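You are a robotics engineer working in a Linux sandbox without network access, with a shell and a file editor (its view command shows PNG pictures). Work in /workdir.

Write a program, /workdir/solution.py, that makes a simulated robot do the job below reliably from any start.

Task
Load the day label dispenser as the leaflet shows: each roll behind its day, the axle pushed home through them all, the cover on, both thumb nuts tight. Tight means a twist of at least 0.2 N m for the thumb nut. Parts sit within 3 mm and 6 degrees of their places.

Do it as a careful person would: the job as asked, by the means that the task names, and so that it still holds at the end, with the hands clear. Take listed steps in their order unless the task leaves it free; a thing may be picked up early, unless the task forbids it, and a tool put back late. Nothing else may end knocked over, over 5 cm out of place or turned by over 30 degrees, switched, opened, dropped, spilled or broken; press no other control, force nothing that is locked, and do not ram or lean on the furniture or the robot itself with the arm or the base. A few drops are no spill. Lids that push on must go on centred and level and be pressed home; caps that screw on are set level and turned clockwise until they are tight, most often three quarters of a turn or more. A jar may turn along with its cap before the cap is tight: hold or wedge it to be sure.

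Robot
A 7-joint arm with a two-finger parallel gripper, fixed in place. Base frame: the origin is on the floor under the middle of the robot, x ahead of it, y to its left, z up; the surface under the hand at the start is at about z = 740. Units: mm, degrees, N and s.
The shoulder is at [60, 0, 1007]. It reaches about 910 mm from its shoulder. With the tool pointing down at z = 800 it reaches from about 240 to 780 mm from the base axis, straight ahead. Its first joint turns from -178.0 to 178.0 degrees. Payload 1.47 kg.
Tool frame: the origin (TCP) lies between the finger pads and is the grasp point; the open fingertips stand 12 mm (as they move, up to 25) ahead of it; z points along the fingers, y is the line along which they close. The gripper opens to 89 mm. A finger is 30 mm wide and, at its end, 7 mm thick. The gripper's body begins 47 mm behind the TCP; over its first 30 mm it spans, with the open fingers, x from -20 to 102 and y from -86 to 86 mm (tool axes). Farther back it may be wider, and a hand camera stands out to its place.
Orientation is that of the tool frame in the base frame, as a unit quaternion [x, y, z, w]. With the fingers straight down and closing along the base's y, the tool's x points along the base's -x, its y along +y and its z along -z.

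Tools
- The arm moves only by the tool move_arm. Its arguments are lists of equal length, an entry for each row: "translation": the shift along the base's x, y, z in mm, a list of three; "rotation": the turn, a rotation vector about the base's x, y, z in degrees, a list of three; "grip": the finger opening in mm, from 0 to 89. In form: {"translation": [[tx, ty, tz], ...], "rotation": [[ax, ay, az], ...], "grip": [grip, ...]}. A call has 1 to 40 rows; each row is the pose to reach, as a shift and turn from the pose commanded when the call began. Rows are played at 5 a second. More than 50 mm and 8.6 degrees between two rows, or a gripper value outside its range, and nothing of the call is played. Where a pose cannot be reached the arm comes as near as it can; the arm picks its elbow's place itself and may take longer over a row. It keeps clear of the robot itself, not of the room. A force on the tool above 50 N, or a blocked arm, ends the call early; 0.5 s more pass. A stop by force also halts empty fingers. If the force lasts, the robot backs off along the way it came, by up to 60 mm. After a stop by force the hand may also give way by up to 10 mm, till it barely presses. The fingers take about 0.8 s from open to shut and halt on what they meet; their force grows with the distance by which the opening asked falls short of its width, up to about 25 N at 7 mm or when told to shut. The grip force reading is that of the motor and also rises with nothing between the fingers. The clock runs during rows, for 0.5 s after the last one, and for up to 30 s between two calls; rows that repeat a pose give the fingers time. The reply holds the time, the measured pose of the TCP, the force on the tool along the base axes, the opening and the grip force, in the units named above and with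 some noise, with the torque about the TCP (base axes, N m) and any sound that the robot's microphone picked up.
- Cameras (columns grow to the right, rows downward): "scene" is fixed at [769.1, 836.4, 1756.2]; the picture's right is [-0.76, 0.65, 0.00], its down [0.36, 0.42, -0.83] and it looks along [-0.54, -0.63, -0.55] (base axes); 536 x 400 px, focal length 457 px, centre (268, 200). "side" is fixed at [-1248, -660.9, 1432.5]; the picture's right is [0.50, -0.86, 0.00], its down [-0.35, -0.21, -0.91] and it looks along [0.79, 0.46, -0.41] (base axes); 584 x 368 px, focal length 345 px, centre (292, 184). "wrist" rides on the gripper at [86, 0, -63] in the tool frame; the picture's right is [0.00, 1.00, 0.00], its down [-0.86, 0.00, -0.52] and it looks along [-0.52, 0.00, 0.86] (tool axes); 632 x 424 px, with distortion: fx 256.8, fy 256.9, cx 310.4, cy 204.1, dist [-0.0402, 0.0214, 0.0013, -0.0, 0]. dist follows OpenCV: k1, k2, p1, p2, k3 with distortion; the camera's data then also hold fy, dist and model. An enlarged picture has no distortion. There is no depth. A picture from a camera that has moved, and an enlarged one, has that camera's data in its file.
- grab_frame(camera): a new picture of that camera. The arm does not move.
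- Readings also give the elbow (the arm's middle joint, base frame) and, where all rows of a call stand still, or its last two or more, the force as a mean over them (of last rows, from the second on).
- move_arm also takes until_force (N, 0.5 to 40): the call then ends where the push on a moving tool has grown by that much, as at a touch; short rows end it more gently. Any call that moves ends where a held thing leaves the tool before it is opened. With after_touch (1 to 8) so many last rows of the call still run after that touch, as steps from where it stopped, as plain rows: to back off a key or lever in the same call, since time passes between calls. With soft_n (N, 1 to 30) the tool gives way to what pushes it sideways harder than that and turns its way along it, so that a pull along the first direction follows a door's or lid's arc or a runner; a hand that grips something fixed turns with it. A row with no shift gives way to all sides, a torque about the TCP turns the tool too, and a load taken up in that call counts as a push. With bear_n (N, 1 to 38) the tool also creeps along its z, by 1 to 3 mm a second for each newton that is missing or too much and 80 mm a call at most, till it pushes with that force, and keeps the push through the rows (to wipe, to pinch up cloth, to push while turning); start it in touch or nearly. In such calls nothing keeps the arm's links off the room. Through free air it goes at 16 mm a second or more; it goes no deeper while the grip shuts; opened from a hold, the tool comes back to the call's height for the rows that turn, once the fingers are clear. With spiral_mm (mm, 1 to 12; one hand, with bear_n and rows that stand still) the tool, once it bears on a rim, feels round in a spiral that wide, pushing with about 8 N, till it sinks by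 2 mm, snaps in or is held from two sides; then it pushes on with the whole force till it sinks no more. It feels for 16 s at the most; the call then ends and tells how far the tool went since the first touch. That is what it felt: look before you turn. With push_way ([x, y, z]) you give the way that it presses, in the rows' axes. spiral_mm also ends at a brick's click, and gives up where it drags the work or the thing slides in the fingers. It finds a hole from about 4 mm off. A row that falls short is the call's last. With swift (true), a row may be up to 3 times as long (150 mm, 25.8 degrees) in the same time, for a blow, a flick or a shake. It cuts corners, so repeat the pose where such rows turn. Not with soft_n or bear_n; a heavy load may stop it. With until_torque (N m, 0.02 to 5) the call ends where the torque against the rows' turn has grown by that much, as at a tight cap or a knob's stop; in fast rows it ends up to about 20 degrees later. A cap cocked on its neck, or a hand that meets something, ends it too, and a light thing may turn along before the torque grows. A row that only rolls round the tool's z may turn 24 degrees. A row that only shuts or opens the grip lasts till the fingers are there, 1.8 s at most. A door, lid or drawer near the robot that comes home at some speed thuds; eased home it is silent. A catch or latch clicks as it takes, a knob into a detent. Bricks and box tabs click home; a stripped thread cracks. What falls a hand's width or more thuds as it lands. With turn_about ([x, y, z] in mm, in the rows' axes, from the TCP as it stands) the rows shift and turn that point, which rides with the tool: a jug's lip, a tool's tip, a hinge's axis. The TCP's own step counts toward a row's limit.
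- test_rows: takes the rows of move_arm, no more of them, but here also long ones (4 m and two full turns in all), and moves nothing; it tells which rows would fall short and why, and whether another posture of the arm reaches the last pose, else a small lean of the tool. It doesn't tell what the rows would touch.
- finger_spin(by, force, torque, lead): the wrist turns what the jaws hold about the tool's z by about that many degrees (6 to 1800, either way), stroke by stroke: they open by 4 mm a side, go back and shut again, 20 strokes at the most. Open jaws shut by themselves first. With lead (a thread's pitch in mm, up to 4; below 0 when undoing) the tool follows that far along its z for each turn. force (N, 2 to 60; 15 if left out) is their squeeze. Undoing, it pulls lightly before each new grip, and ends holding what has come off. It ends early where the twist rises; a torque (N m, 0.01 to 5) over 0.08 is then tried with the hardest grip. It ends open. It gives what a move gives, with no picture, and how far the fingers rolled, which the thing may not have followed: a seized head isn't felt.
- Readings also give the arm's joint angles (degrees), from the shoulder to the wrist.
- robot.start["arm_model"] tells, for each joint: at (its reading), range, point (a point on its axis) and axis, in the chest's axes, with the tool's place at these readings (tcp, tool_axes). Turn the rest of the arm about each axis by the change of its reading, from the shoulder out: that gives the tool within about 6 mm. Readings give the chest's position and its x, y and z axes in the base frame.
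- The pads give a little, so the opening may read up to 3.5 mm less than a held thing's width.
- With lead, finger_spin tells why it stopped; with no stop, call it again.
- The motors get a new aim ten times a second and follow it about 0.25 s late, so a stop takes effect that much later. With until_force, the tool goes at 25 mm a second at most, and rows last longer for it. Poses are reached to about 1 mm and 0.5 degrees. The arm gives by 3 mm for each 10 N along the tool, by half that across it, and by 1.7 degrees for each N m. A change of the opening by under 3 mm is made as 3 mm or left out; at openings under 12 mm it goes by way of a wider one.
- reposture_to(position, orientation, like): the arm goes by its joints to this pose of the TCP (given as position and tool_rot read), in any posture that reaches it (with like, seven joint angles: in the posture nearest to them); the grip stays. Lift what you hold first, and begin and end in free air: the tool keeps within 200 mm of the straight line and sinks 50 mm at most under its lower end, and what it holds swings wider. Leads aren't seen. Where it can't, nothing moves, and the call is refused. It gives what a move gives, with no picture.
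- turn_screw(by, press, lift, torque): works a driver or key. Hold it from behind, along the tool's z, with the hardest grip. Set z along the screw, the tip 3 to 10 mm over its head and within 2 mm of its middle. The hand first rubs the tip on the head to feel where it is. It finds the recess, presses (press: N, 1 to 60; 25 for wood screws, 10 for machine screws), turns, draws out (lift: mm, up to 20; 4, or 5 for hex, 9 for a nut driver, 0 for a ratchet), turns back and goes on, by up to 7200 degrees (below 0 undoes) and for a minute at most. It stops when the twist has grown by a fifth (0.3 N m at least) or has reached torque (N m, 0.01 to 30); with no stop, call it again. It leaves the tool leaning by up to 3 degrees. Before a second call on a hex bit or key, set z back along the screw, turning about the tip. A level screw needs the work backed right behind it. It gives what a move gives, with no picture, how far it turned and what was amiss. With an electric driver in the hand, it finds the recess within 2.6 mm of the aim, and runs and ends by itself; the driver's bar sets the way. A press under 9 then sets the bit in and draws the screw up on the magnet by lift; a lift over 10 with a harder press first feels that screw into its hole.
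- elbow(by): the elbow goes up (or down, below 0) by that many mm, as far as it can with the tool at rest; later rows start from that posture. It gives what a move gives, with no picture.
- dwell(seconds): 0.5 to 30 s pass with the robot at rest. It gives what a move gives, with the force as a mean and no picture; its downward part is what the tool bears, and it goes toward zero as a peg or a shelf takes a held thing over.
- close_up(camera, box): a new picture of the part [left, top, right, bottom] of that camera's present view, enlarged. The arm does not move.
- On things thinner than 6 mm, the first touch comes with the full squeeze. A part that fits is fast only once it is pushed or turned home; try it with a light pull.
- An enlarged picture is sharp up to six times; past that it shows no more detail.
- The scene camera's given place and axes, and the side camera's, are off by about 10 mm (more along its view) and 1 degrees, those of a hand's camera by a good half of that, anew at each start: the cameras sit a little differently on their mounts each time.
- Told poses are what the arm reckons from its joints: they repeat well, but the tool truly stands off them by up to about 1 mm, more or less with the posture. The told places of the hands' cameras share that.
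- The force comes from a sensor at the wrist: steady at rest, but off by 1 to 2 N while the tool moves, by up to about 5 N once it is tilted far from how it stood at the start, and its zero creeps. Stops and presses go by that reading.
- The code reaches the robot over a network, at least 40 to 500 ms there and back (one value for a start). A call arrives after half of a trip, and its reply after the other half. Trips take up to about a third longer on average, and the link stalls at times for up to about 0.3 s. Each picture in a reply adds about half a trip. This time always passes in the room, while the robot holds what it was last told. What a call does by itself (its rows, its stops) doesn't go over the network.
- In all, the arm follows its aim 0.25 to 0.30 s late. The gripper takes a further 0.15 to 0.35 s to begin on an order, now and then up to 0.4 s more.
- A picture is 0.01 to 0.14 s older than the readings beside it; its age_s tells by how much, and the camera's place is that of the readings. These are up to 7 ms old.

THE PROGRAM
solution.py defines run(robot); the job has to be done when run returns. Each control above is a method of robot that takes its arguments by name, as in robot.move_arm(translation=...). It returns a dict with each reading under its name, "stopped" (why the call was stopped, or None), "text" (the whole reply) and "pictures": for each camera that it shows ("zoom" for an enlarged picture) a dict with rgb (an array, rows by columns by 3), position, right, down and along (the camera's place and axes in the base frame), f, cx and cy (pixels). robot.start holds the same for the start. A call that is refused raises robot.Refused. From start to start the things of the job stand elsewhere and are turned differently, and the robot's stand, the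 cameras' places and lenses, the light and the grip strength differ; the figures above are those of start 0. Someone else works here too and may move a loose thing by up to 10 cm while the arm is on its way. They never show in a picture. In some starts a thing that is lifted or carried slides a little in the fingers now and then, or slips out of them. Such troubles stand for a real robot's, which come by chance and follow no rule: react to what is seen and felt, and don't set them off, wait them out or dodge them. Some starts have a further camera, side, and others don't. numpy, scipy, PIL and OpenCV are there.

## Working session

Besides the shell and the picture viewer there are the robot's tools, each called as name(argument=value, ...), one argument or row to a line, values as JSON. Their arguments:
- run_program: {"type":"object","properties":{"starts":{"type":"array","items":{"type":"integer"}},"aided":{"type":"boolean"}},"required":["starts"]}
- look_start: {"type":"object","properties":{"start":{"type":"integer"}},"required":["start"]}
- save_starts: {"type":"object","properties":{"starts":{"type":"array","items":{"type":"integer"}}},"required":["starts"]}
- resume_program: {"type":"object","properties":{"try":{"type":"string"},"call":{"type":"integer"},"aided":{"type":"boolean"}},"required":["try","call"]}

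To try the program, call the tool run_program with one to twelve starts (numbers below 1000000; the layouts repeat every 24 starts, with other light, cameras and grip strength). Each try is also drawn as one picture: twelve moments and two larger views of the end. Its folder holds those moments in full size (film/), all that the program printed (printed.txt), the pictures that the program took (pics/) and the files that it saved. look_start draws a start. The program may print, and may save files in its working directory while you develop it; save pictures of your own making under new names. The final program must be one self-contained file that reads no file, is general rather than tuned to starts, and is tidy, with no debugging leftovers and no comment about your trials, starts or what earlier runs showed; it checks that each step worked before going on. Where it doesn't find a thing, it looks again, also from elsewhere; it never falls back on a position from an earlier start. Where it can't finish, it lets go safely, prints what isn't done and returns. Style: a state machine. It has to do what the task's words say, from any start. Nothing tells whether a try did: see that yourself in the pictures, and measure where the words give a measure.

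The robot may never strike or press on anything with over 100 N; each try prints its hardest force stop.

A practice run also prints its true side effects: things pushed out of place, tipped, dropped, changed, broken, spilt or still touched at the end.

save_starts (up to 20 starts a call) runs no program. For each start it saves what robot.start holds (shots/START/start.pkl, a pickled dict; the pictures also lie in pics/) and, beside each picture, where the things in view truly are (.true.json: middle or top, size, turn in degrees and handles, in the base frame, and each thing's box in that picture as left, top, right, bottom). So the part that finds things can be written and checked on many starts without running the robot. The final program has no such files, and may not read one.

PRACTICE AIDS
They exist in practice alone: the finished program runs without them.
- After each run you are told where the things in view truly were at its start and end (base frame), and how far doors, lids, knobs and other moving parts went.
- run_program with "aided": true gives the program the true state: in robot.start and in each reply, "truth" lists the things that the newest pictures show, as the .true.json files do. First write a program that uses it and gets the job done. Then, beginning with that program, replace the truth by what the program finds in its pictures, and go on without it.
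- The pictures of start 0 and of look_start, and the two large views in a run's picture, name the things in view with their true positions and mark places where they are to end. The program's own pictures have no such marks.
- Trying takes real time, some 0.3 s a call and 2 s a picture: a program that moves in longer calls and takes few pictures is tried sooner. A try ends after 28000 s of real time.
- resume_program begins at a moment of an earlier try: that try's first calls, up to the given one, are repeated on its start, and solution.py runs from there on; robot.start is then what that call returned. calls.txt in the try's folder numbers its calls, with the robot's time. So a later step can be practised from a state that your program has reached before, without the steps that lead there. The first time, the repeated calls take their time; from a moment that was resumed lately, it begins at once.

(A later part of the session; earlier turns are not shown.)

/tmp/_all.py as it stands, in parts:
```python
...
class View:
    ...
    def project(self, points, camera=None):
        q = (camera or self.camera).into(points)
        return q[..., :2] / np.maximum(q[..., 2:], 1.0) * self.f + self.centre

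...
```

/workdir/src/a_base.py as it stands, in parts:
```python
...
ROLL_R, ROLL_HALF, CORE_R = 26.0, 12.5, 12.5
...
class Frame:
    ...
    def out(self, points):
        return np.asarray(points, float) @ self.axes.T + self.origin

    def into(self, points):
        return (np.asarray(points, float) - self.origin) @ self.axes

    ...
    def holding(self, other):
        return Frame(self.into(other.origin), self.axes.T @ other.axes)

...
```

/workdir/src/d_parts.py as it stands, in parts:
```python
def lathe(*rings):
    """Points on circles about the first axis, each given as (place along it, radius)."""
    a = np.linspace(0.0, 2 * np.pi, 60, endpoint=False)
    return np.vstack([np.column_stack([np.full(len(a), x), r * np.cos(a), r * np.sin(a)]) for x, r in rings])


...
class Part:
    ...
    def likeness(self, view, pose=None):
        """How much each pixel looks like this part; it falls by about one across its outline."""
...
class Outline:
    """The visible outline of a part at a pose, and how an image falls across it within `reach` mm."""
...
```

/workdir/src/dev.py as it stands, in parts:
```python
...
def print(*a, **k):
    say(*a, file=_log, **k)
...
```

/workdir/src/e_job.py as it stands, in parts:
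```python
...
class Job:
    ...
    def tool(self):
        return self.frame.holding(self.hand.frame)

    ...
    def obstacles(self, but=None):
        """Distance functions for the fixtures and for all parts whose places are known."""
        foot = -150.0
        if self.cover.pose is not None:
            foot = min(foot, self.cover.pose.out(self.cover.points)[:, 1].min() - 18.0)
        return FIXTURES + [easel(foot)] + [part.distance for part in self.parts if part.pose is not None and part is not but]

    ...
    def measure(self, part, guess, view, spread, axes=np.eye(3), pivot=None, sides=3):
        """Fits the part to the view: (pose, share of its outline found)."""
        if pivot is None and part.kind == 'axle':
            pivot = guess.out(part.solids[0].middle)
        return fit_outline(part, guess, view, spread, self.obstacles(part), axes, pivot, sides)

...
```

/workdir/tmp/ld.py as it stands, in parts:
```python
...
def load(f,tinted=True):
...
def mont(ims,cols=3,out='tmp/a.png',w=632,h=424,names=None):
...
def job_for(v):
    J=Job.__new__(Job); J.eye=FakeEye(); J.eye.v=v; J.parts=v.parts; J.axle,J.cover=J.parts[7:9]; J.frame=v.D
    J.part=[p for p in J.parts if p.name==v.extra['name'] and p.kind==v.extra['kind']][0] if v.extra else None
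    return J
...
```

```bash
cd /workdir && cat src/e_job.py
```

```text
SEAT_AXLE = axis_frame([AXLE_HALF - KNOB_LENGTH - WALL_OUT, 0.0, BORE_Z], EX)
AXLE_AT_BORE = -WALL_OUT - AXLE_HALF       # the axle's middle when its tip is at the wall
AXLE_BORNE = -96.0                         # from here on the dispenser bears it without the hand
COVER_Z, NUT_Z, NUT_START_Z, THREAD_PITCH = 81.0, 92.0, 98.0, 1.0
WAIT = {'roll': 84.0, 'axle': 40.0, 'cover': 26.0, 'nut': 18.0}
LIFT = 60.0
TIGHT, SNUG = 0.27, 0.22                   # N m: the twist to aim for, and the least to accept

STATIONS = [(-280, 40), (-50, 170), (30, -70), (-300, 230), (170, 170), (-430, -30), (190, -60), (-80, 320)]
STANDS = {
    'roll': [axis_frame([u, v, 30.0], EX) for u in (-210, -250, -290, -330, -370) for v in (35, -51)],
    'axle': [axis_frame([u, v, 8.0], level(heading) - AXLE_DIP * EZ) for u in (-60, -140, 0) for v in (170, 220)
             for heading in (0, 180, 30, 150, -30, -150, 60, 120, -60, -120)],
    'cover': [flat_frame([0.0, -101.0, 15.0], 0.0)] + [flat_frame([u, 180.0, 3.0], 0.0) for u in (-60, 0)],
    'nut': [axis_frame([u, v, NUT_HALF], EZ) for u in (-150, -90, -210) for v in (160, 220)],
}
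LOOSE = {'roll': (8, 8, 1, 1, 1, 8), 'axle': (8, 8, 1, 0.01, 0.1, 1),        # how far a part may be from where it was seen
         'cover': (10, 10, 2, 1, 5, 3), 'nut': (8, 8, 1, 0.5, 0.5, 8)}
MOST_SETBACKS = 6


def ring(radius, count=6):
    return [radius * level(360.0 * k / count) for k in range(count)]


class Job:
    """The state machine: each state is a method that returns the next state's name."""

    def __init__(self, robot):
        self.robot = robot
        self.hand = Hand(robot)
        self.eye = Eye(robot, self.hand)
        self.frame = None
        self.axle = Part('axle', 'axle', SEAT_AXLE)
        self.cover = Part('cover', 'cover', flat_frame(COVER_Z * EZ, 0.0))
        self.parts = ([Part('roll', day, axis_frame([u, 0.0, BORE_Z], EX)) for day, u in zip(DAYS, BAY_U)]
                      + [self.axle, self.cover]
                      + [Part('nut', end, axis_frame([u, 0.0, NUT_Z], EZ)) for end, u in (('MON', STUD_U), ('SUN', -STUD_U))])
        self.part = None        # the part that is being fitted
        self.held = None        # its pose in the tool frame while the hand holds it
        self.target = None      # the pose in which the hand is to leave it

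    # Moving, in the dispenser's frame.

    @property
    def tool(self):
        return self.frame.holding(self.hand.frame)

    @property
    def aim(self):
        return self.frame.holding(Frame(self.hand.aim_p, self.hand.aim_R))

    def reaches(self, tool, margin=0.0):
        pose = self.frame.carry(tool)
        return in_reach(pose.origin, pose.axes, margin)

    def obstacles(self, but=None):
        """Distance functions for the fixtures and for all parts whose places are known."""
        foot = -150.0
        if self.cover.pose is not None:
            foot = min(foot, self.cover.pose.out(self.cover.points)[:, 1].min() - 18.0)
        return FIXTURES + [easel(foot)] + [part.distance for part in self.parts if part.pose is not None and part is not but]

    def to(self, tool, **options):
        """Goes straight to a tool pose; tells whether it got there."""
        pose = self.frame.carry(tool)
        arrived = self.hand.line(pose.origin, pose.axes, **options)
        self.check_hold()
        return arrived

    def move(self, tool, **options):
        """Goes straight to a tool pose where nothing should be in the way."""
        if not self.to(tool, **options):
            raise Trouble('the hand was stopped: %s' % (self.hand.reply['stopped'] or 'out of reach'))

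    def touch(self, tool, force, step):
        """Goes toward a tool pose until something firm is in the way; gives the distance left."""
        for _ in range(4):
            start = self.aim.origin
            if self.to(tool, step=step, until_force=force):
                return 0.0
            if np.linalg.norm(self.aim.origin - start) < 2.0:
                break
            step = min(step, 1.0)
        return float(np.linalg.norm(tool.origin - self.aim.origin))

    def go(self, tool, grip=None, lowest=140.0):
        """Travels to a tool pose, just high enough for the hand and what it holds to pass over everything."""
        pose = self.frame.carry(tool)
        points = hand_points(max(self.hand.grip, grip or 0.0))[::4]
        if self.held is not None:
            points = np.vstack([points, self.held.out(self.part.skin)])
        obstacles = self.obstacles(self.part if self.held is not None else None)
        for height in lowest + np.arange(0.0, 150.0, 25.0):
            legs = self.hand.route(pose.origin, pose.axes, self.frame.origin[2] + height)
            swept = np.vstack([Frame(p, R).out(points) for p, R in legs[0][-1:] + legs[1]])
            if clearance(self.frame.into(swept), obstacles) > 16.0:
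                break
        self.hand.travel(legs, grip)
        self.check_hold()

    def check_hold(self):
        if self.held is not None and self.hand.width < self.hand.grip + 2.5:
            raise Trouble('the %s has left the fingers' % self.part)

    def vantage(self, target, distance, sight=-EZ, heading=None, off_axis=12.0):
        """A safe tool pose that shows the target, as nearly along `sight` as can be."""
        outward = azimuth(self.frame.out(target)) - self.frame.heading
        sight = unit(np.asarray(sight, float))
        wanted, weight = (self.tool.heading, 0.08) if heading is None else (heading, 0.5)
        options = []
        for roll in range(-135, 136, 15):
            for lean in range(-10, 61, 10):
                for side in (-20, -10, 0, 10, 20):
                    R = attitude(outward + roll, lean, side)
                    tool = Frame(viewpoint(target, distance, R, off_axis), R)
                    if self.reaches(tool, 3.0):
                        off = np.degrees(np.arccos(np.clip(unit(target - tool.out(LENS)) @ sight, -1, 1)))
                        options.append((off + weight * abs(wrap(outward + roll - wanted)) + 0.2 * abs(side), tool))
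        for _, tool in sorted(options, key=lambda option: option[0]):
            if tool.origin[2] > 105.0 and clearance(tool.out(hand_points(OPEN)), self.obstacles()) > 25.0:
                return tool
        raise Trouble('no place from which to look')

    # Looking at parts.

    def view_of(self, part, pose, margin):
        """A picture enlarged to where the part should be; of the axle, to its knob's end."""
        if part.kind == 'axle' and self.held is None:
            return self.eye.look(pose.out(corners((-AXLE_HALF - margin, -50.0), (-20.0 - margin, 20.0 + margin), (0.0,))))
        return self.eye.look(part.around(pose, margin))

    def measure(self, part, guess, view, spread, axes=np.eye(3), pivot=None, sides=3):
        """Fits the part to the view: (pose, share of its outline found)."""
        if pivot is None and part.kind == 'axle':
            pivot = guess.out(part.solids[0].middle)
        return fit_outline(part, guess, view, spread, self.obstacles(part), axes, pivot, sides)

    def confirm(self, part, guess):
        """Enlarges a likely place in an overview: the part's pose if it is there."""
        others = [other.distance for other in self.parts if other.pose is not None and other is not part]
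        if clearance(guess.origin[None], FIXTURES[:4] + others) < 0.0:
            return None
        pose, share = self.measure(part, guess, self.view_of(part, guess, 15.0), LOOSE[part.kind], sides=4)
        return pose if share > 0.7 and clearance(pose.out(part.skin), FIXTURES[:4]) > -6.0 else None

    def look_before_taking(self, part):
        """Measures the part from close above; where it can, it takes the height from what it lies on."""
        view = self.view_of(part, part.pose, 12.0)
        spread = np.array(LOOSE[part.kind], float)
        pose, share = self.measure(part, part.pose, view, spread + 4.0 * np.eye(6)[2])
        if share < 0.6:
            raise Trouble('the %s is no longer where it was' % part)
        drop = pose.origin[2] - part.resting_height(pose)
        if part.kind in ('roll', 'nut') and abs(drop) < 6.0:
            ray = pose.origin - view.camera.origin
            pose, _ = self.measure(part, pose.moved(-drop * ray / ray[2]), view, (2, 2, 0.1, 0.5, 0.5, 3))
        part.pose = pose

    def look_in_hand(self):
        """Measures how the part lies between the fingers now."""
        part, tool = self.part, self.tool
        pivot = tool.out(EZ * (tip_ahead(self.hand.width) - 6.0))
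        view = self.view_of(part, tool.carry(self.held), 12.0)
        for slide, twist, least in ((3.0, 1.0, 0.85), (12.0, 20.0, 0.6)):
            pose, share = self.measure(part, tool.carry(self.held), view, (slide, 0.5, slide, 0.3, twist, 0.3), tool.axes, pivot, 2)
            if share > least:
                self.held = tool.holding(pose)
                return
        raise Trouble('the %s is not seen in the fingers' % part)

    def tool_for(self, goal):
        """The tool pose that brings the held part to the goal with the least turn from the planned one."""
        rough = Frame(goal.origin, self.target.axes @ self.held.axes)
        exact = Frame(goal.origin, turn(self.part.turn_onto(rough, goal)) @ rough.axes)
        return exact.carry(self.held.inverse())

    # States: getting one's bearings.

    def locate(self):
        """Finds the day strip, first from where the hand stands, then from above."""
        hand = self.hand
        everywhere = np.arange(0.0, 360.0, 5.0)

        def search():
            view = self.eye.look()
            return find_strip(view, np.append(view.camera.origin[:2], TABLE_NOMINAL), 600.0, everywhere, 4.0)

        score, guess = search()
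        first = azimuth(guess.origin if score > 0.12 else hand.p)
        radius = np.linalg.norm((guess.origin - SHOULDER)[:2]) if score > 0.35 else 560.0
        for offset in (0, 35, -35, 70, -70, 105, -105):
            p = SHOULDER + np.clip(radius - 80.0, 420.0, 600.0) * level(first + offset)
            p[2] = TABLE_NOMINAL + 345.0
            hand.travel(hand.route(p, attitude(first + offset, 25.0), p[2]), OPEN)
            score, guess = search()
            if score > 0.45:
                view = self.eye.look(guess.out(corners((-170, 170), (-10, 100), (BASE_TOP,))))
                score, frame = find_strip(view, guess.origin, 170.0, guess.heading + np.arange(-6, 7), 1.5)
                if score > 0.5:
                    self.frame = frame
                    return 'calibrate'
        raise Trouble('the dispenser was not found')

    def calibrate(self):
        """Views the day strip from all round, for the camera's mount and the dispenser's frame."""
        strip = np.array([0.0, LABEL_V, BASE_TOP])
        outward = wrap(azimuth(self.frame.origin) - self.frame.heading)
        views, guesses = [], []
        for roll, distance, sight, off_axis in ((0, 230, (0, -0.1, -1), 5), (60, 330, (0.5, 0, -1), 18),
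                                                (130, 210, (0, -0.6, -1), 0), (90, 220, (-0.4, -0.1, -1), 12),
                                                (0, 320, (0, 0.2, -1), 22), (-60, 210, (0.3, -0.5, -1), 10),
                                                (-130, 300, (0, -0.3, -1), 5), (-90, 220, (0, 0.1, -1), 15)):
            self.go(self.vantage(strip, distance, sight, outward + roll, off_axis), lowest=220.0)
            view = self.eye.look(self.frame.out(corners((-120, 120), (25, 63), (BASE_TOP,))))
            score, guess = find_strip(view, self.frame.out(strip * [1, 1, 0]), 125.0,
                                      self.frame.heading + np.arange(-3, 3.1, 0.5), 1.0)
            if score > 0.2 and np.linalg.norm(guess.origin - self.frame.origin) < 25.0:
                views.append(view)
                guesses.append(guess)
        if len(views) < 5:
            raise Trouble('the day strip was not seen from enough sides')
        mount, frame, error, count = calibrate(views, guesses)
        if error > 0.25 or count < 300:
            raise Trouble('the views of the day strip do not agree')
        self.eye.mount, self.eye.within, self.frame = mount, frame, frame
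        return 'choose'

    def choose(self):
        """Picks the next part in the leaflet's order."""
        waiting = [part for part in self.parts if not part.done]
        if not waiting:
            return 'inspect'
        self.part = waiting[0]
        return 'survey' if self.part.pose is None else 'take'

    def survey(self):
        """Looks over the table, station by station, for all parts whose places are not known."""
        for number, (u, v) in enumerate(STATIONS):
            missing = [part for part in self.parts if part.pose is None]
            if not missing or (number >= 3 and self.part not in missing):
                break
            self.go(self.vantage(np.array([u, v, 0.0]), 400.0, off_axis=10.0), OPEN, lowest=200.0)
            self.eye.tint = None
            view = self.eye.look()
            self.eye.tint = view.white
            for part in missing:
                for guess in spot(view, part)[:5]:
                    part.pose = self.confirm(part, guess)
                    if part.pose is not None:
                        break
        if self.part.pose is None:
            raise Trouble('the %s was not found' % self.part)
        return 'take'

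    # States: handling.

    def plan(self, part):
        """How to take the part and where to: (tool at the part, tool at the goal, the next state)."""
        kind, obstacles = part.kind, self.obstacles(part)

        def place(pose, *ways):
            return Spot(self.frame, kind, pose, obstacles, list(ways), WIDTH[kind] + SLACK[kind])

        start, up = place(part.pose, LIFT * EZ), WAIT[kind] * EZ
        if kind == 'axle':
            back = (AXLE_AT_BORE - 12.0 - AXLE_BORNE) * EX
            seat = place(axis_frame([AXLE_BORNE, 0.0, BORE_Z], EX), up, back, back + up)
        else:
            seat = place(part.seat, up, up + 10.0 * EZ)
        way = plan_grip(grips(kind), start, seat)
        if way is not None:
            return way + ('fit_' + kind,)
        for stand in STANDS[kind]:
            if clearance(stand.out(part.skin), obstacles[len(FIXTURES):]) > 15.0 and not part.lies_at(part.pose, stand, 15.0, 20.0):
                aside = place(stand, LIFT * EZ)
                way = plan_grip(grips(kind, anywhere=True), start, aside)
                if way is not None and plan_grip(grips(kind), aside, seat) is not None:
                    return way + ('set_aside',)
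        raise Trouble('the %s cannot be reached where it lies' % part)

    def take(self):
        """Measures the part from close above, grips it and lifts it."""
        part, width = self.part, WIDTH[self.part.kind]
        for _ in range(3):
            tool, _, _ = self.plan(part)
            hover = tool.backed(75.0)
            self.go(hover if self.reaches(hover) else tool.moved(LIFT * EZ), min(width + 30.0, OPEN))
            self.look_before_taking(part)
            better, self.target, then = self.plan(part)
            if np.linalg.norm(turn_between(tool.axes, better.axes)) < 25.0 and np.linalg.norm(tool.origin - better.origin) < 25.0:
                break
        else:
            raise Trouble('the %s does not stay in place' % part)
        self.close_on(better, width, width + SLACK[part.kind])
        self.move(self.aim.moved(LIFT * EZ), step=10.0, until_force=15.0)
        return then

    def close_on(self, tool, width, opening):
        """Comes down on the part along the fingers and closes them on it."""
        self.move(tool.backed(55.0), step=15.0, rest=2, grip=opening)
        if self.touch(tool, 5.0, 4.0) > 2.0:
            raise Trouble('the fingers met something beside the %s' % self.part)
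        self.hand.set_grip(width - 8.0)
        if abs(self.hand.width - width + 0.5) > 3.0:
            raise Trouble('the fingers did not close on the %s' % self.part)
        held = self.aim.holding(self.part.pose)
        self.held = Frame(held.origin - EY * held.origin[1], held.axes) if self.part.kind in ('roll', 'nut') else self.squared(held)

    def squared(self, held):
        """A long part's pose in the tool frame once the flat pads have centred and aligned it."""
        along = held.axes[:, 0]
        axes = turn(np.degrees(np.cross(along, unit(along * [1, 0, 1])))) @ held.axes
        return Frame(held.origin * [1, 0, 1], axes)

    def let_go(self, rise=LIFT):
        """Opens the fingers just enough and draws them up."""
        self.part.pose, self.held = self.tool.carry(self.held), None
        self.hand.set_grip(self.hand.width + SLACK[self.part.kind])
        self.move(self.aim.moved(rise * EZ), step=10.0, until_force=10.0)

    def lower_onto(self, goal, force, slack, shifts):
        """Brings the held part down on its goal, trying the shifts in turn until it sinks to within `slack`."""
        up = WAIT[self.part.kind] * EZ
        self.go(self.tool_for(goal).moved(up))
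        for shift in shifts:
            self.look_in_hand()
            tool = self.tool_for(goal.moved(shift))
            if not (self.reaches(tool, -6.0) and self.reaches(tool.moved(up), -6.0)):
                raise Trouble('the %s has turned too far in the fingers' % self.part)
            self.move(tool.moved(up), step=5.0, rest=1)
            self.hand.trim()
            if self.touch(tool.moved((slack + 2.0) * EZ), force, 2.5) < 1.0:
                self.to(tool.moved(-3.0 * EZ), step=1.0, until_force=force)
                if self.tool.origin[2] - tool.origin[2] < slack:
                    return
            self.move(tool.moved(up), step=8.0, rest=1)
        raise Trouble('the %s did not go down into its place' % self.part)

    def check_seated(self, part, spread):
        """Looks whether the part sits in its place."""
        pose, share = self.measure(part, part.seat, self.view_of(part, part.seat, 12.0), spread)
        if share < 0.55:
            raise Trouble('the %s is not seen in its place' % part)
        part.pose = pose
        if not part.lies_at(pose, part.seat):
            raise Trouble('the %s does not sit right' % part)
        part.done = True

    def set_aside(self):
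        """Puts the part down where it can be taken again in a better grip."""
        goal = self.target.carry(self.held)
        goal = min(STANDS[self.part.kind], key=lambda stand: np.linalg.norm(stand.origin - goal.origin)
                   + np.linalg.norm(self.part.turn_onto(goal, stand)))
        self.lower_onto(goal, 3.0, 8.0, [np.zeros(3)])
        self.let_go()
        return 'take'

    def fit_roll(self):
        self.lower_onto(self.part.seat, 3.0, 3.0, [k * EX for k in (0.0, 1.5, -1.5)])
        self.let_go(70.0)
        self.check_seated(self.part, (5, 5, 1, 0.1, 2, 6))
        return 'choose'

    def fit_axle(self):
        """Feels for the bore with the axle's tip and slides the axle in until the fingers near the wall."""
        def at(u, v=0.0, z=0.0):
            return self.tool_for(axis_frame([u, v, BORE_Z + z], EX))

        before = AXLE_AT_BORE - 12.0
        self.go(at(before, z=WAIT['axle']))
        self.move(at(before), step=10.0, rest=1)
        self.hand.trim()
        nominal = self.held
        self.look_in_hand()
        self.held = nominal
        for v, z in [(0, 0), (0, 3), (0, -3), (0, 6), (0, -6), (3, 0), (-3, 0), (0, 9), (0, -9), (0, 12), (0, -12)]:
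            self.move(at(before, v, z), step=3.0)
            if self.touch(at(AXLE_AT_BORE + 14.0, v, z), 3.0, 1.5) < 1.0:
                break
            self.move(at(before, v, z), step=4.0)
        else:
            raise Trouble('the axle did not find the bore')
        grip_at = self.held.inverse().origin * [1, 0, 0]
        self.held = self.held.carry(Frame(grip_at, turn(np.degrees(z / (AXLE_HALF - grip_at[0])) * (self.held.axes.T @ (self.aim.axes.T @ EY))))
                                    .carry(Frame(-grip_at, np.eye(3))))
        points, depth = hand_points(WIDTH['axle'] + SLACK['axle']), AXLE_BORNE
        while depth < -45.0 and clearance(at(depth + 1.0).out(points), self.obstacles(self.axle)) > 3.0:
            depth += 1.0
        self.move(at(AXLE_AT_BORE + 14.0), step=1.0, until_force=10.0)
        if self.touch(at(depth), 6.0, 5.0) > depth - AXLE_BORNE + 1.0:
            raise Trouble('the axle is blocked inside the dispenser')
        self.let_go()
        return 'push_axle'

    def push_axle(self):
        """Takes the axle by its knob, levels it and pushes it into the far bore."""
        axle, opening = self.axle, 2 * KNOB_R + SLACK['axle']
        bore = np.array([-STUD_U, 0.0, BORE_Z - 0.7])
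        dip = (bore[2] - BORE_Z + CORE_R - ROD_R) / (axle.pose.origin[0] + AXLE_HALF - bore[0])
        guess = axis_frame(bore + (axle.pose.origin[0] - bore[0]) * (EX - dip * EZ), EX - dip * EZ)

        def plan(pose):
            ends = [Spot(self.frame, 'axle', p, self.obstacles(axle), [LIFT * EZ], opening) for p in (pose, axle.seat)]
            way = plan_grip(knob_grips(), *ends)
            if way is None:
                raise Trouble('the knob of the axle cannot be reached')
            return way

        self.go(plan(guess)[0].backed(70.0), 60.0)
        axle.pose, share = self.measure(axle, guess, self.view_of(axle, guess, 12.0), (10, 0.5, 0.3, 0.01, 0.5, 2), pivot=bore)
        if share < 0.6:
            raise Trouble('the knob of the axle is not seen at the bore')
        tool, self.target = plan(axle.pose)
        self.close_on(tool, 2 * KNOB_R, opening)
        home, start = axle.seat.origin[0], axle.pose.origin[0]
        for rise in (0.0, 0.7, -0.7, 1.4, -1.4, 2.1, 2.8):
            along = unit(EX + np.radians(rise) * EZ)

            def at(u):
                return self.tool_for(axis_frame(bore - 0.3 * EZ + (u - bore[0]) * along, along))

            self.move(at(min(start, home - 16.0)), step=1.0, rest=1, until_force=15.0)
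            self.touch(at(home - 14.0), 6.0, 3.0)
            start = home
            if self.touch(at(home + 4.0), 6.0, 1.0) < 7.0:
                break
        else:
            raise Trouble('the axle did not enter the far bore')
        self.move(self.aim.moved(-1.5 * EX), step=1.0)
        self.let_go(70.0)
        self.check_seated(axle, (10, 0.5, 0.3, 0.01, 0.1, 0.1))
        return 'choose'

    def fit_cover(self):
        self.lower_onto(self.cover.seat, 2.5, 3.0, [np.zeros(3)] + ring(2.2))
        self.let_go(70.0)
        self.check_seated(self.cover, (6, 6, 2, 1, 2, 2))
        return 'choose'

    def fit_nut(self):
        self.lower_onto(self.part.seat.moved((NUT_START_Z - NUT_Z) * EZ), 3.0, 2.5, [np.zeros(3)] + ring(2.0))
        return 'tighten'

    def strokes(self, nut):
        """The lean and the first and last heading for turning a nut clockwise as far as the arm can at a time."""
        outward = azimuth(self.frame.out(nut.seat.origin)) - self.frame.heading
        points, obstacles = hand_points(WIDTH['nut'] + SLACK['nut'])[::2], self.obstacles(nut)
        for lean in range(0, 61, 5):
            def fits(roll):
                tools = [nut_pinch(outward + roll, lean).moved(nut.seat.origin + z * EZ) for z in (0.0, 20.0)]
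                return all(self.reaches(tool, 2.0) for tool in tools) and clearance(tools[0].out(points), obstacles) > 1.0

            if fits(0):
                first, last = (next((roll - step for roll in range(step, 25 * step, step) if not fits(roll)), 24 * step)
                               for step in (5, -5))
                if first - last >= 70:
                    return lean, outward + first, outward + last
        raise Trouble('the %s cannot be turned from here' % nut)

    def tighten(self):
        """Runs the nut down its stud, stroke by stroke, until it holds the twist."""
        nut, hand, width = self.part, self.hand, WIDTH['nut']
        lean, first, last = self.strokes(nut)
        if self.held is not None:
            self.let_go(20.0)
        turned = 0.0

        def at(heading):
            z = max(NUT_START_Z - THREAD_PITCH * turned / 360.0, NUT_Z) - NUT_Z
            return nut_pinch(heading, lean).moved(nut.seat.origin + z * EZ)

        def sweep(start, end, pace, **options):
            poses = [self.frame.carry(at(heading)) for heading in np.linspace(start, end, int(np.ceil(abs(end - start) / pace)) + 1)[1:]]
            return hand.play([(pose.origin, pose.axes) for pose in poses], **options)

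        def twist():
            return (hand.moment + np.cross(hand.p - self.frame.out(nut.seat.origin), hand.force))[2]

        self.go(at(first).moved(20.0 * EZ), width + SLACK['nut'], lowest=0.0)
        if self.touch(at(first), 5.0, 3.0) > 2.0:
            raise Trouble('the fingers met something beside the %s' % nut)
        snug = False
        while turned < 3600.0:
            zero = twist()
            hand.set_grip(width - 8.0)
            if abs(hand.width - width + 0.5) > 3.0:
                raise Trouble('the %s is not on its stud' % nut)
            heading = first
            if snug:
                twists = [0.0]
                while heading > max(last, first - 60.0) and min(twists[-2:]) < TIGHT:
                    sweep(heading, heading - 2.0, 1.0)
                    hand.feel()
                    heading -= 2.0
                    twists.append(twist() - zero)
                print('twists', np.round(twists, 2))
                if sorted(twists)[-2] >= SNUG:
                    break
                snug = False
            elif sweep(first, last, 8.0, until_torque=0.12):
                heading = last
            else:
                heading, snug = last + (self.tool.heading - last + 30.0) % 360.0 - 30.0, True
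            turned += first - heading
            hand.set_grip(width + SLACK['nut'])
            sweep(heading, first, 8.0)
            hand.line(rest=2)
        else:
            raise Trouble('the %s does not come tight' % nut)
        hand.set_grip(width + SLACK['nut'])
        self.move(self.aim.moved(LIFT * EZ), step=10.0, until_force=10.0)
        self.check_seated(nut, (1, 1, 7, 0.1, 0.1, 0.1))
        return 'choose'

    def inspect(self):
        self.go(self.vantage(np.array([0.0, 0.0, 60.0]), 330.0), OPEN, lowest=200.0)
        self.eye.look(corners((-160, 160), (-60, 60), (0, 100)))
        return 'done'

    def recover(self):
        """After a setback: frees the hand, draws it up and forgets where the part was."""
        part, hand = self.part, self.hand
        if self.held is not None and hand.width > hand.grip + 2.5:
            self.held = None
        self.held = None
        hand.line(hand.aim_p + LIFT * EZ, step=10.0, until_force=10.0)
        part.pose = None
        return 'choose'
```

```bash
cd /workdir && cat lg.sh; cat tmp/s.py; cat tmp/ld.py; ls runs | tail -5; ./lg.sh 022_1 MEASURE 200
```

```text
#!/bin/bash
# lg.sh 022_1 [pattern]
r=$(ls -d runs/${1/_/_start}); grep -E "${2:-MEASURE|TROUBLE|twists|frame}" $r/log.txt | cut -c1-${3:-190}
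exec(open('tmp/ld.py').read())
like='-l' in sys.argv; A=[a for a in sys.argv[1:] if a!='-l']; fs=[]
for a in A:
    if '_' in a: run=glob.glob('runs/'+a.replace('_','_start'))[0]
    else: fs.append('%s/w%04d.pk'%(run,int(a)))
show(fs,like=like)
import sys,pickle,json,glob,time,os
os.chdir('/workdir')
_src=''.join(open(f).read() for f in ['src/a_base.py','src/b_view.py','src/c_room.py']+sorted(glob.glob('src/d_*.py'))+sorted(glob.glob('src/e_*.py')))
open('/tmp/_all.py','w').write(_src)
exec(compile(_src,'/tmp/_all.py','exec'))
np.set_printoptions(precision=2,suppress=True,linewidth=170)
_tints={}
def tint_of(run):
    if run not in _tints:
        _tints[run]=None
        fs=[f for f in sorted(glob.glob(run+'/w*.pk')) if pickle.load(open(f,'rb'))['tag'] in ('survey',)]
        if not fs: fs=[f for f in sorted(glob.glob(run+'/w*.pk')) if pickle.load(open(f,'rb'))['tag'] in ('locate',)][-1:]
        if not fs: fs=[f for f in sorted(glob.glob('runs/009_start1/w*.pk')) if pickle.load(open(f,'rb'))['tag'] in ('locate',)][-1:]
        _tints[run]=load(fs[0],False).white
    return _tints[run]
def unflat(o):
    if isinstance(o, tuple) and len(o) == 3 and isinstance(o[0], str) and o[0] == 'F': return Frame(o[1], o[2])
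    if isinstance(o, tuple) and len(o) == 2 and isinstance(o[0], str) and o[0] == 'P':
        p = Part.__new__(Part); p.__dict__.update(unflat(o[1])); return p
    if isinstance(o, dict): return {k: unflat(v) for k, v in o.items()}
    if isinstance(o, list): return [unflat(v) for v in o]
    return o
def load(f,tinted=True):
    d=pickle.load(open(f,'rb'))
    rgb=cv2.imdecode(d['png'],1)[...,::-1].copy()
    o,A=d['told']
    D=Frame(*d['frame']) if d['frame'] else None
    within=WORLD if (D is None or d.get('inD') or d['tag'] in ('locate','calib')) else D
    tint=d['tint'] if 'tint' in d else tint_of(os.path.dirname(f)) if tinted else None
    v=View(dict(rgb=rgb,f=d['f'],cx=d['centre'][0]+.5,cy=d['centre'][1]+.5,position=o,right=A[:,0],down=A[:,1],along=A[:,2]),Frame(*d['tool']),d['opening'],Frame(*d['mount']),within,tint)
    v.tag=d['tag']; v.truth=d['truth']; v.D=D; v.file=f; v.mount=Frame(*d['mount']); v.extra=unflat(d.get('extra')); v.parts=unflat(d.get('parts'))
    return v
def true_of(v,name):
    return [(v.D.into(t['centre']),wrap(t['yaw']-v.D.heading),t['tilt']) for t in v.truth or [] if name in t['name']]
def views(run,tag=None):
    out=[]
    for f in sorted(glob.glob(run+'/w*.pk')):
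        if tag is None or pickle.load(open(f,'rb'))['tag'].startswith(tag): out.append(load(f))
    return out
def mont(ims,cols=3,out='tmp/a.png',w=632,h=424,names=None):
    L=[]
    for i,im in enumerate(ims):
        if hasattr(im,'rgb'): nm=im.file[5:].replace('.pk','')+' '+im.tag; im=im.rgb
        else: nm=names[i] if names else ''
        if im.dtype!=np.uint8: im=(np.clip(np.nan_to_num(im.astype(float)),0,1)*255).astype(np.uint8)
        if im.ndim==2: im=np.dstack([im]*3)
        im=np.ascontiguousarray(im[...,::-1]); c=np.zeros((h,w,3),np.uint8); s=min(w/im.shape[1],h/im.shape[0])
        if abs(s-1)>0.01: im=cv2.resize(im,None,fx=s,fy=s,interpolation=cv2.INTER_AREA if s<1 else cv2.INTER_CUBIC)
        im=im[:h,:w]; c[:im.shape[0],:im.shape[1]]=im
        cv2.putText(c,nm,(3,12),0,0.42,(255,0,255),1); L.append(c)
    while len(L)%cols: L.append(np.zeros((h,w,3),np.uint8))
    cv2.imwrite(out,np.vstack([np.hstack(L[i:i+cols]) for i in range(0,len(L),cols)]))
def draw(v,part,pose,reach=1.0,obst=(),like=False):
    L=part.likeness(v,pose)
    im=v.rgb.copy() if not like else np.dstack([(np.clip(L/max(1,np.percentile(L,99)),0,1)*255).astype(np.uint8)]*3).copy()
    try: o=Outline(v,L,part,pose,max(reach,2/v.scale_at(pose.origin)),obst)
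    except Trouble: return im
    for p,f in zip(o.pixels,o.fall):
        cv2.circle(im,tuple(np.round(p*8).astype(int)),9,(0,255,0) if f>0.08 else (255,0,0),-1,shift=3)
    return im
class FakeEye:
    def look(s,points=None): return s.v
def job_for(v):
    J=Job.__new__(Job); J.eye=FakeEye(); J.eye.v=v; J.parts=v.parts; J.axle,J.cover=J.parts[7:9]; J.frame=v.D
    J.part=[p for p in J.parts if p.name==v.extra['name'] and p.kind==v.extra['kind']][0] if v.extra else None
    return J
def refit(v):
    J=job_for(v); e=v.extra
    pose,q=J.measure(J.part,e['guess'],v,*e['a'],**e['k'])
    return J,pose,q
def show(files,cols=3,like=False):
    ims=[];names=[]
    for f in files:
        v=load(f); names.append(f[5:-3]+' '+v.tag)
        if v.extra:
            J,pose,q=refit(v); ims.append(draw(v,J.part,pose,1.0,J.obstacles(J.part),like)); names[-1]+=' q%.2f'%q
        else: ims.append(v.rgb)
    mont(ims,cols=min(cols,len(ims)),names=names)
018_start1
019_start1
020_start1
021_start1
022_start1
  MEASURE w0025 blue roll q 0.99 [-319.2   35.3   30.1] moved [0.8 0.5 0.1] [ 0.  -0.2 -0.1] h -0.1 z 0.2 err [ 0.  -1.  -0.1] true yaw -90.1 tilt 90
  MEASURE w0026 yellow roll q 1.00 [-235.1  -50.7   30.1] moved [ 0.2 -0.   0.1] [ 0.   0.2 -0.2] h -0.2 z -0.2 err [ 0.3 -0.8 -0.1] true yaw -90.1 tilt 90
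  MEASURE w0027 red roll q 1.00 [-375.2   35.3   30. ] moved [ 0.5 -0.2  0. ] [ 0.   0.1 -0. ] h -0.0 z -0.1 err [-0.  -1.1 -0.2] true yaw -90.1 tilt 90
  MEASURE w0028 brown roll q 0.99 [-207.    35.2   29.9] moved [ 0.2  0.1 -0.1] [ 0.  -0.2  0. ] h 0.0 z 0.2 err [ 0.2 -0.8 -0.3] true yaw -90.1 tilt 90
  MEASURE w0029 green roll q 0.94 [-347.3  -50.8   30. ] moved [ 0.4 -0.5 -0. ] [ 0.   0.1 -0. ] h -0.0 z -0.1 err [ 0.1 -1.1 -0.2] true yaw -90.1 tilt 90
  MEASURE w0030 orange roll q 1.00 [-263.    35.2   30. ] moved [ 0.1 -0.   0. ] [-0.   0.2  0.1] h 0.1 z -0.2 err [ 0.2 -1.  -0.1] true yaw -90.1 tilt 90
  MEASURE w0031 black roll q 0.90 [-291.   -50.9   30. ] moved [-0.2 -1.2 -0. ] [-0.  0.  0.] h 0.0 z -0.0 err [ 0.4 -1.1 -0.2] true yaw -90.1 tilt 90
  MEASURE w0032 axle q 0.52 [-75.2 182.8   8.2] moved [ 1.8 -0.6  0. ] [ 0.  -0.  -0.2] h 112.3 z -1.3 err [-5.3 -1.9  0.1] true yaw -68.1 tilt 1
  MEASURE w0033 cover q 0.43 [111.5 -78.6  14.5] moved [ 0.2 -0.5 -0.5] [ 0.3 -0.7  0.1] h 12.1 z 0.7 err [31.   7.  -0.6] true yaw -169.1 tilt 0
  MEASURE w0034 MON nut q 0.74 [-207.6  225.2    8. ] moved [ 0.7 -0.4 -0. ] [ 0.  0. -0.] h -73.9 z 90.0 err [ 0.1 -0.8 -0.2] true yaw 174.9 tilt 0
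  MEASURE w0035 SUN nut q 0.94 [-240.5  132.9    8. ] moved [ 1.1  0.  -0. ] [ 0. -0.  0.] h -122.4 z 90.0 err [ 0.4 -0.2 -0.2] true yaw -162.1 tilt 0
  MEASURE w0039 axle q 0.57 [-67.5 182.2   8.2] moved [-0.2  2.  -0. ] [-0.   0.   0.2] h 111.2 z -1.3 err [ 2.3 -2.5  0. ] true yaw -68.1 tilt 1
  MEASURE w0040 cover q 0.47 [ 64.  -89.2  14.5] moved [-2.   0.2 -0.5] [0.5 1.2 0.7] h 10.7 z -1.1 err [-16.6  -3.6  -0.6] true yaw -169.1 tilt 0
  MEASURE w0043 axle q 0.88 [-71.6 183.7   8.2] moved [ 0.1 -2.7 -0.1] [ 0. -0. -0.] h 113.0 z -1.3 err [-1.8 -1.  -0. ] true yaw -68.1 tilt 1
  MEASURE w0044 cover q 0.99 [ 81.7 -85.7  14.3] moved [ 1.1 -0.4 -0.7] [ 0.   0.6 -0.7] h 11.3 z -0.6 err [ 1.2 -0.  -0.8] true yaw -169.1 tilt 0
  MEASURE w0047 blue roll q 0.92 [-318.6   34.4   30.1] moved [ 0.5 -0.9  0. ] [ 0.   0.1 -0.2] h -0.3 z 0.1 err [ 0.5 -1.9 -0.1] true yaw -90.1 tilt 90
  MEASURE w0047 blue roll q 0.92 [-318.7   34.4   30. ] moved [ 0. -0.  0.] [ 0.  0. -0.] h -0.3 z 0.1 err [ 0.5 -1.9 -0.2] true yaw -90.1 tilt 90
  MEASURE w0053 blue roll q 0.66 [ 93.4   0.3 129.2] moved [-0.2 -0.1 -1.1] [0. 0. 0.] h -0.2 z 0.3 err [ 0.7 -0.   0. ] true yaw -87.1 tilt 90
  MEASURE w0053 blue roll q 0.85 [ 91.8   0.2 128.4] moved [-1.8 -0.2 -1.9] [-0.  -3.9  0. ] h -0.2 z 4.2 err [-0.9 -0.1 -0.8] true yaw -87.1 tilt 90
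  MEASURE w0059 blue roll q 0.82 [93.5  1.  45.9] moved [ 0.5  1.  -0.1] [ 0.  -0.1  0. ] h 0.0 z 0.1 err [ 1.7 -1.3 -0.3] true yaw -90.1 tilt 90
  MEASURE w0062 yellow roll q 0.99 [-234.   -51.6   30.8] moved [ 1.  -0.9  0.7] [0.  0.1 0.1] h -0.0 z -0.3 err [ 1.3 -1.7  0.6] true yaw -90.1 tilt 90
  MEASURE w0062 yellow roll q 0.99 [-234.4  -51.6   30.1] moved [0. 0. 0.] [ 0. -0.  0.] h -0.0 z -0.3 err [ 0.9 -1.7 -0.1] true yaw -90.1 tilt 90
  MEASURE w0068 yellow roll q 0.77 [ 61.   -0.  129.8] moved [-1.  -0.2  0.5] [-0. -0.  0.] h -0.1 z 0.3 err [ 0.3 -0.4 -0.3] true yaw -86.1 tilt 90
  MEASURE w0068 yellow roll q 0.71 [ 59.3   0.1 129.3] moved [-2.7 -0.1 -0. ] [-0.  -5.4  0. ] h -0.1 z 5.8 err [-1.5 -0.3 -0.8] true yaw -86.1 tilt 90
  MEASURE w0074 yellow roll q 0.98 [62.6  0.7 46. ] moved [0.6 0.7 0. ] [ 0. -0. -0.] h -0.0 z 0.0 err [ 1.9 -1.7 -0.2] true yaw -90.1 tilt 90
  MEASURE w0078 red roll q 0.98 [-374.3   34.7   30. ] moved [ 0.9 -0.6 -0. ] [-0.   0.1 -0.2] h -0.2 z -0.2 err [ 0.8 -1.7 -0.2] true yaw -90.1 tilt 90
  MEASURE w0078 red roll q 0.98 [-374.3   34.7   30.1] moved [ 0. -0. -0.] [0. 0. 0.] h -0.2 z -0.3 err [ 0.9 -1.7 -0.1] true yaw -90.1 tilt 90
  MEASURE w0084 red roll q 0.92 [ 31.3  -0.8 129.1] moved [ 0.1 -0.2 -0.7] [ 0. -0.  0.] h 0.3 z 0.1 err [ 1.6 -1.2 -0.1] true yaw -85.1 tilt 90
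  MEASURE w0090 red roll q 1.00 [31.6  0.9 46. ] moved [ 0.6  0.9 -0. ] [ 0.  -0.1  0.1] h 0.1 z 0.1 err [ 1.9 -1.5 -0.2] true yaw -90.1 tilt 90
  MEASURE w0093 brown roll q 0.97 [-207.1   34.3   29.2] moved [-0.1 -1.  -0.7] [ 0.   0.1 -0. ] h 0.0 z 0.1 err [ 0.1 -1.7 -1. ] true yaw -90.1 tilt 90
  MEASURE w0093 brown roll q 0.96 [-206.7   34.3   30. ] moved [-0.1  0.  -0. ] [-0.  0.  0.] h 0.0 z 0.1 err [ 0.5 -1.7 -0.1] true yaw -90.1 tilt 90
  MEASURE w0099 brown roll q 0.81 [  0.6   0.1 128.6] moved [-0.1 -0.1 -1.2] [ 0. -0.  0.] h 0.3 z 0.0 err [-0.1 -0.4 -0.6] true yaw -90.1 tilt 90
  MEASURE w0099 brown roll q 0.66 [ -0.4   0.1 128. ] moved [-1.1 -0.1 -1.7] [ 0.  -2.3  0. ] h 0.3 z 2.3 err [-1.1 -0.4 -1.1] true yaw -90.1 tilt 90
  MEASURE w0105 brown roll q 0.89 [ 1.   1.  45.8] moved [ 1.   1.  -0.2] [ 0.  -0.1  0.1] h 0.1 z 0.1 err [ 1.3 -1.6 -0.3] true yaw -90.1 tilt 90
  MEASURE w0108 green roll q 0.96 [-347.   -51.4   29.5] moved [ 0.2 -0.6 -0.4] [ 0.   0.1 -0. ] h -0.0 z -0.3 err [ 0.4 -1.7 -0.7] true yaw -90.1 tilt 90
  MEASURE w0108 green roll q 0.96 [-346.7  -51.3   30.1] moved [-0.  0. -0.] [0. 0. 0.] h -0.0 z -0.3 err [ 0.7 -1.7 -0.1] true yaw -90.1 tilt 90
  MEASURE w0114 green roll q 0.79 [-31.1  -0.3 129.5] moved [-0.6 -0.1 -0.7] [ 0. -0.  0.] h 0.2 z 0.1 err [ 1.2 -0.9 -0.7] true yaw -85.1 tilt 90
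  MEASURE w0114 green roll q 0.85 [-32.5  -0.3 128.5] moved [-2.1 -0.1 -1.6] [ 0.  -3.6  0. ] h 0.2 z 3.7 err [-0.3 -0.9 -1.6] true yaw -85.1 tilt 90
  MEASURE w0120 green roll q 0.86 [-30.2   1.1  45.9] moved [ 0.8  1.1 -0.1] [ 0. -0. -0.] h -0.0 z 0.0 err [ 1.1 -1.5 -0.2] true yaw -90.1 tilt 90
  MEASURE w0123 orange roll q 1.00 [-262.4   34.5   30.2] moved [ 0.6 -0.7  0.2] [-0.   0.1 -0.3] h -0.2 z -0.3 err [ 0.8 -1.7  0. ] true yaw -90.1 tilt 90
  MEASURE w0123 orange roll q 1.00 [-262.5   34.5   30.1] moved [0. 0. 0.] [-0.  0. -0.] h -0.2 z -0.3 err [ 0.7 -1.7 -0.1] true yaw -90.1 tilt 90
  MEASURE w0129 orange roll q 0.70 [-62.5   0.1 129.1] moved [-0.9 -0.2 -0.2] [ 0. -0.  0.] h 0.3 z 0.0 err [ 0.8 -0.6 -0. ] true yaw -86.1 tilt 90
  MEASURE w0129 orange roll q 0.77 [-63.9   0.1 128.7] moved [-2.3 -0.1 -0.7] [ 0.  -4.2  0. ] h 0.3 z 4.2 err [-0.6 -0.5 -0.5] true yaw -86.1 tilt 90
  MEASURE w0136 orange roll q 1.00 [-61.1   1.2  46. ] moved [ 0.9  1.2 -0. ] [ 0.  0. -0.] h -0.0 z -0.0 err [ 1.1 -1.5 -0.2] true yaw -90.1 tilt 90
  MEASURE w0139 black roll q 0.98 [-291.8  -51.5   28.3] moved [-0.8 -0.6 -1.7] [-0.   0.2 -0.1] h -0.1 z -0.2 err [-0.4 -1.7 -1.8] true yaw -90.1 tilt 90
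  MEASURE w0139 black roll q 0.98 [-291.   -51.4   30. ] moved [-0.2  0.1 -0. ] [ 0.   0.1 -0. ] h -0.2 z -0.3 err [ 0.4 -1.6 -0.1] true yaw -90.1 tilt 90
  MEASURE w0145 black roll q 0.92 [-92.9  -0.4 129.2] moved [-0.1 -0.3 -0.6] [-0. -0.  0.] h -0.1 z 0.3 err [ 0.4 -1.1 -0. ] true yaw -90.1 tilt 90
  MEASURE w0151 black roll q 0.36 [-92.3   1.   46. ] moved [ 0.7  1.  -0. ] [ 0.  -0.   1.2] h 1.2 z 0.0 err [ 0.9 -1.8 -0.2] true yaw -90.1 tilt 90
```

```bash
cd /workdir && python3 tmp/s.py 022_1 151 53 68 129 99 32
```

```text
(no output)
```

View /workdir/tmp/a.png

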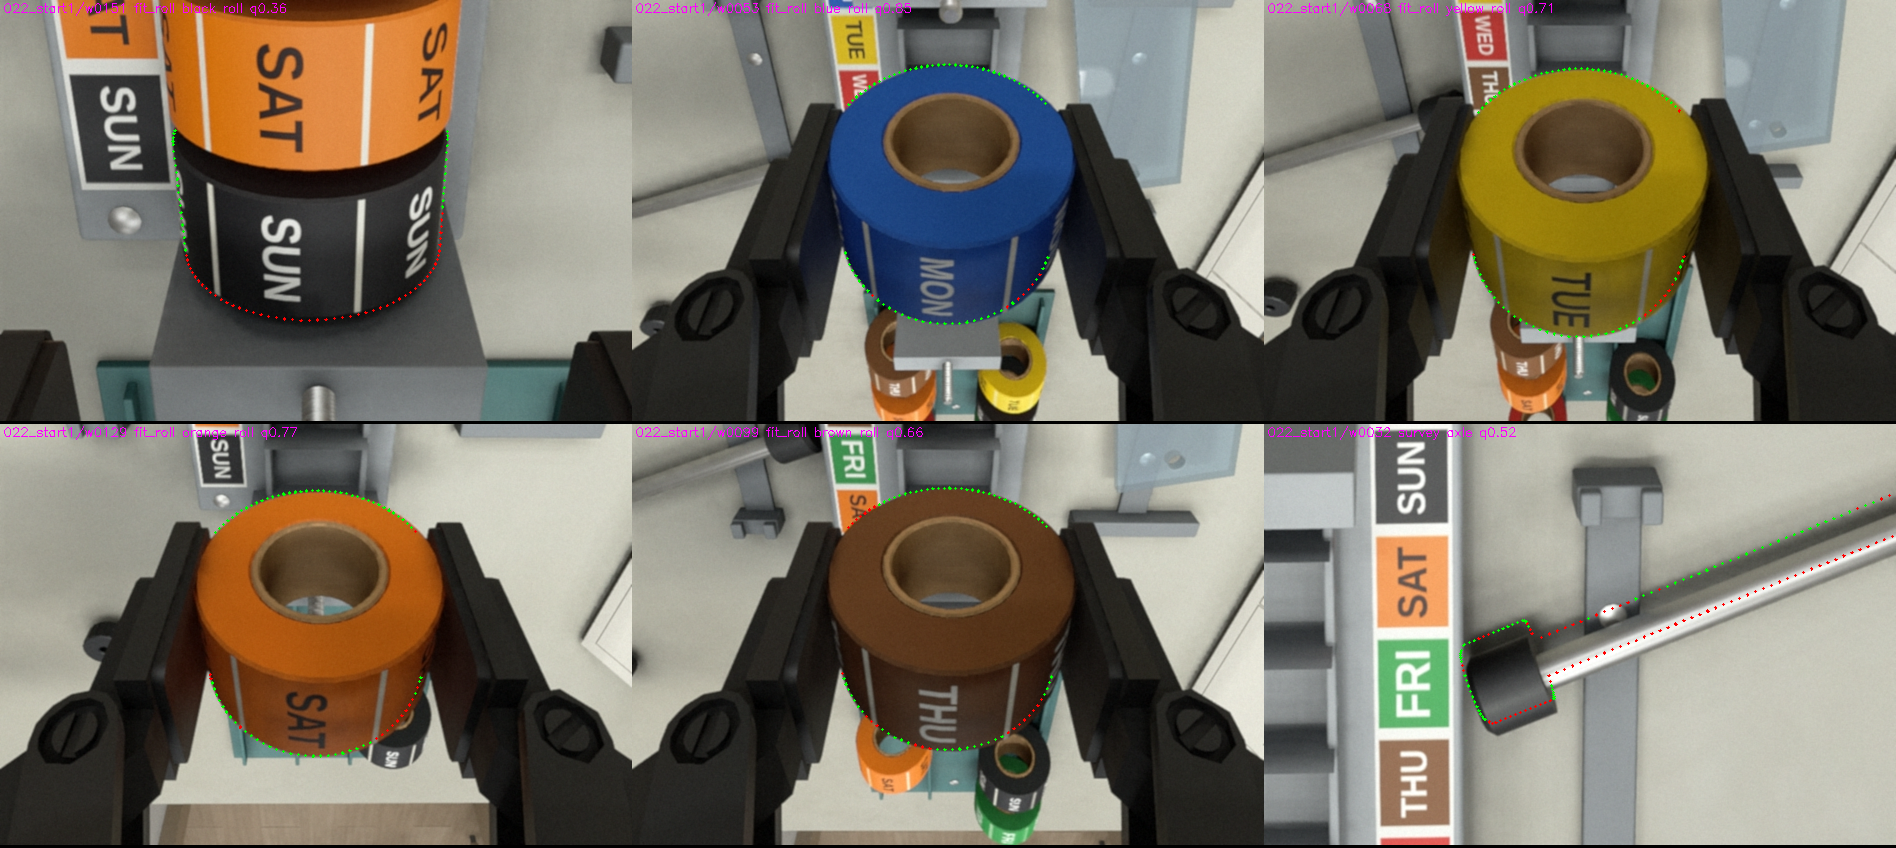

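```bash
cd /workdir && cat > tmp/t1.py <<'E'
exec(open('tmp/ld.py').read())
ims=[]
for n in (53,68,84,99,114,129):
    v=load('runs/022_start1/w%04d.pk'%n); J=job_for(v); e=v.extra
    a=list(e['a']); a[0]=(3,.5,3,.3,1,.3)
    pose,q=J.measure(J.part,e['guess'],v,*a)
    o=Outline(v,J.part.likeness(v,pose),J.part,pose,1.5,J.obstacles(J.part))
    print(n,J.part,'q %.2f'%q, v.tool.holding(pose).origin, v.tool.holding(e['guess']).origin)
    ang=np.degrees(np.arctan2(*(o.pixels-o.pixels.mean(0)).T))
    k=np.argsort(ang)
    print('  ',' '.join('%d:%.1f/%.1f'%(ang[i],o.edge[i],o.fall[i]) for i in k[::4]))
    im=cv2.resize(v.rgb,None,fx=2,fy=2,interpolation=cv2.INTER_CUBIC)
    for p in o.pixels: cv2.circle(im,tuple(np.round((p*2+.5)*8).astype(int)),9,(0,255,0),-1,shift=3)
    for x,r in ((ROLL_HALF,ROLL_R),(ROLL_HALF,12.5),(ROLL_HALF,14),(-ROLL_HALF,12.5)):
        s=np.sign(pose.into(v.camera.origin)[0])
        for p in v.project(pose.out(lathe((s*x,r)))): cv2.circle(im,tuple(np.round((p*2+.5)*8).astype(int)),9,(255,0,255),-1,shift=3)
    ims.append(im[80:720,330:970])
mont(ims,w=640,h=640)
E
python3 tmp/t1.py
```

```text
53 blue roll q 0.66 [ 1.83  0.11 12.48] [ 2.    0.   11.41]
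   -177:-0.0/1.0 -166:-0.0/1.0 -156:-0.6/1.0 -146:-1.1/1.0 -136:-1.1/1.0 -53:-1.0/0.9 -42:-0.9/0.9 -31:-0.3/0.9 -19:-0.3/1.0 -6:-0.2/1.0 5:-0.0/1.0 18:0.2/1.0 29:0.6/1.0 41:0.4/0.9 52:-0.2/1.0 135:-0.1/1.0 145:-0.1/1.0 155:-0.2/1.0 165:0.2/1.0 176:0.0/1.0
68 yellow roll q 0.77 [-0.99  0.2  10.93] [-0.   -0.   11.41]
   -179:0.1/0.7 -168:-0.1/0.7 -158:-0.4/0.7 -148:-0.7/0.6 -138:-0.6/0.6 -59:-0.7/0.6 -47:-0.6/0.7 -36:-0.1/0.6 -24:0.1/0.7 -12:-0.1/0.7 0:0.1/0.7 13:0.2/0.7 25:0.2/0.7 37:0.8/0.9 48:0.8/0.8 131:0.2/0.7 140:0.1/0.7 150:-0.1/0.7 160:0.1/0.7 170:0.1/0.7
84 red roll q 0.92 [ 0.05  0.18 12.07] [-0.   -0.   11.41]
   -178:0.1/1.0 -167:0.2/1.0 -157:-0.0/1.0 -147:-0.4/0.9 -137:-0.8/0.8 -56:-0.3/0.8 -45:-0.3/0.9 -33:-1.0/0.8 -21:-0.2/0.8 -9:-0.0/0.8 3:0.1/1.0 15:0.4/1.0 28:0.2/0.9 39:0.3/1.0 50:0.0/0.9 133:-0.1/0.9 143:-0.0/0.8 153:-0.1/1.0 163:0.2/1.0 173:0.2/1.0
99 brown roll q 0.81 [-0.1   0.12 12.62] [-0.    0.   11.41]
   -177:-0.0/1.0 -167:-0.1/1.0 -156:-0.5/1.0 -146:-0.4/0.2 -136:0.3/0.0 -56:-0.6/1.0 -45:-0.4/1.0 -34:-1.5/0.0 -22:-0.3/1.0 -9:0.4/0.1 2:-0.2/0.6 15:0.5/0.8 27:0.6/0.2 38:0.6/0.9 49:-0.2/0.7 131:0.2/1.0 140:0.0/1.0 150:-0.2/1.0 160:0.1/1.0 171:0.1/1.0
114 green roll q 0.79 [-0.61  0.14 12.08] [-0.   -0.   11.41]
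   -178:0.1/1.0 -167:-0.0/0.9 -157:-0.2/1.0 -147:-0.6/1.0 -137:-0.5/1.0 -56:-0.7/1.0 -45:-0.8/0.9 -33:-1.3/0.9 -21:-0.8/0.9 -9:-0.4/1.0 3:-0.0/0.9 15:0.3/1.0 27:0.2/0.9 39:0.3/0.9 50:-0.8/0.9 133:-0.1/0.9 143:-0.2/1.0 153:-0.1/1.0 163:0.2/0.9 173:0.2/1.0
129 orange roll q 0.70 [-0.93  0.16 11.63] [-0.   -0.   11.41]
   -178:0.1/0.9 -167:-0.1/0.8 -157:-0.2/0.8 -147:-0.6/0.9 -137:-0.6/0.8 -56:-0.4/0.6 -45:-0.4/0.7 -33:-1.3/0.6 -21:-0.3/0.9 -9:-0.1/0.8 3:0.1/0.8 15:0.2/0.9 27:0.8/0.8 39:1.2/0.1 50:1.1/0.4 133:0.0/0.9 143:-0.1/0.9 153:0.1/0.8 163:0.1/0.8 173:0.1/0.8
```

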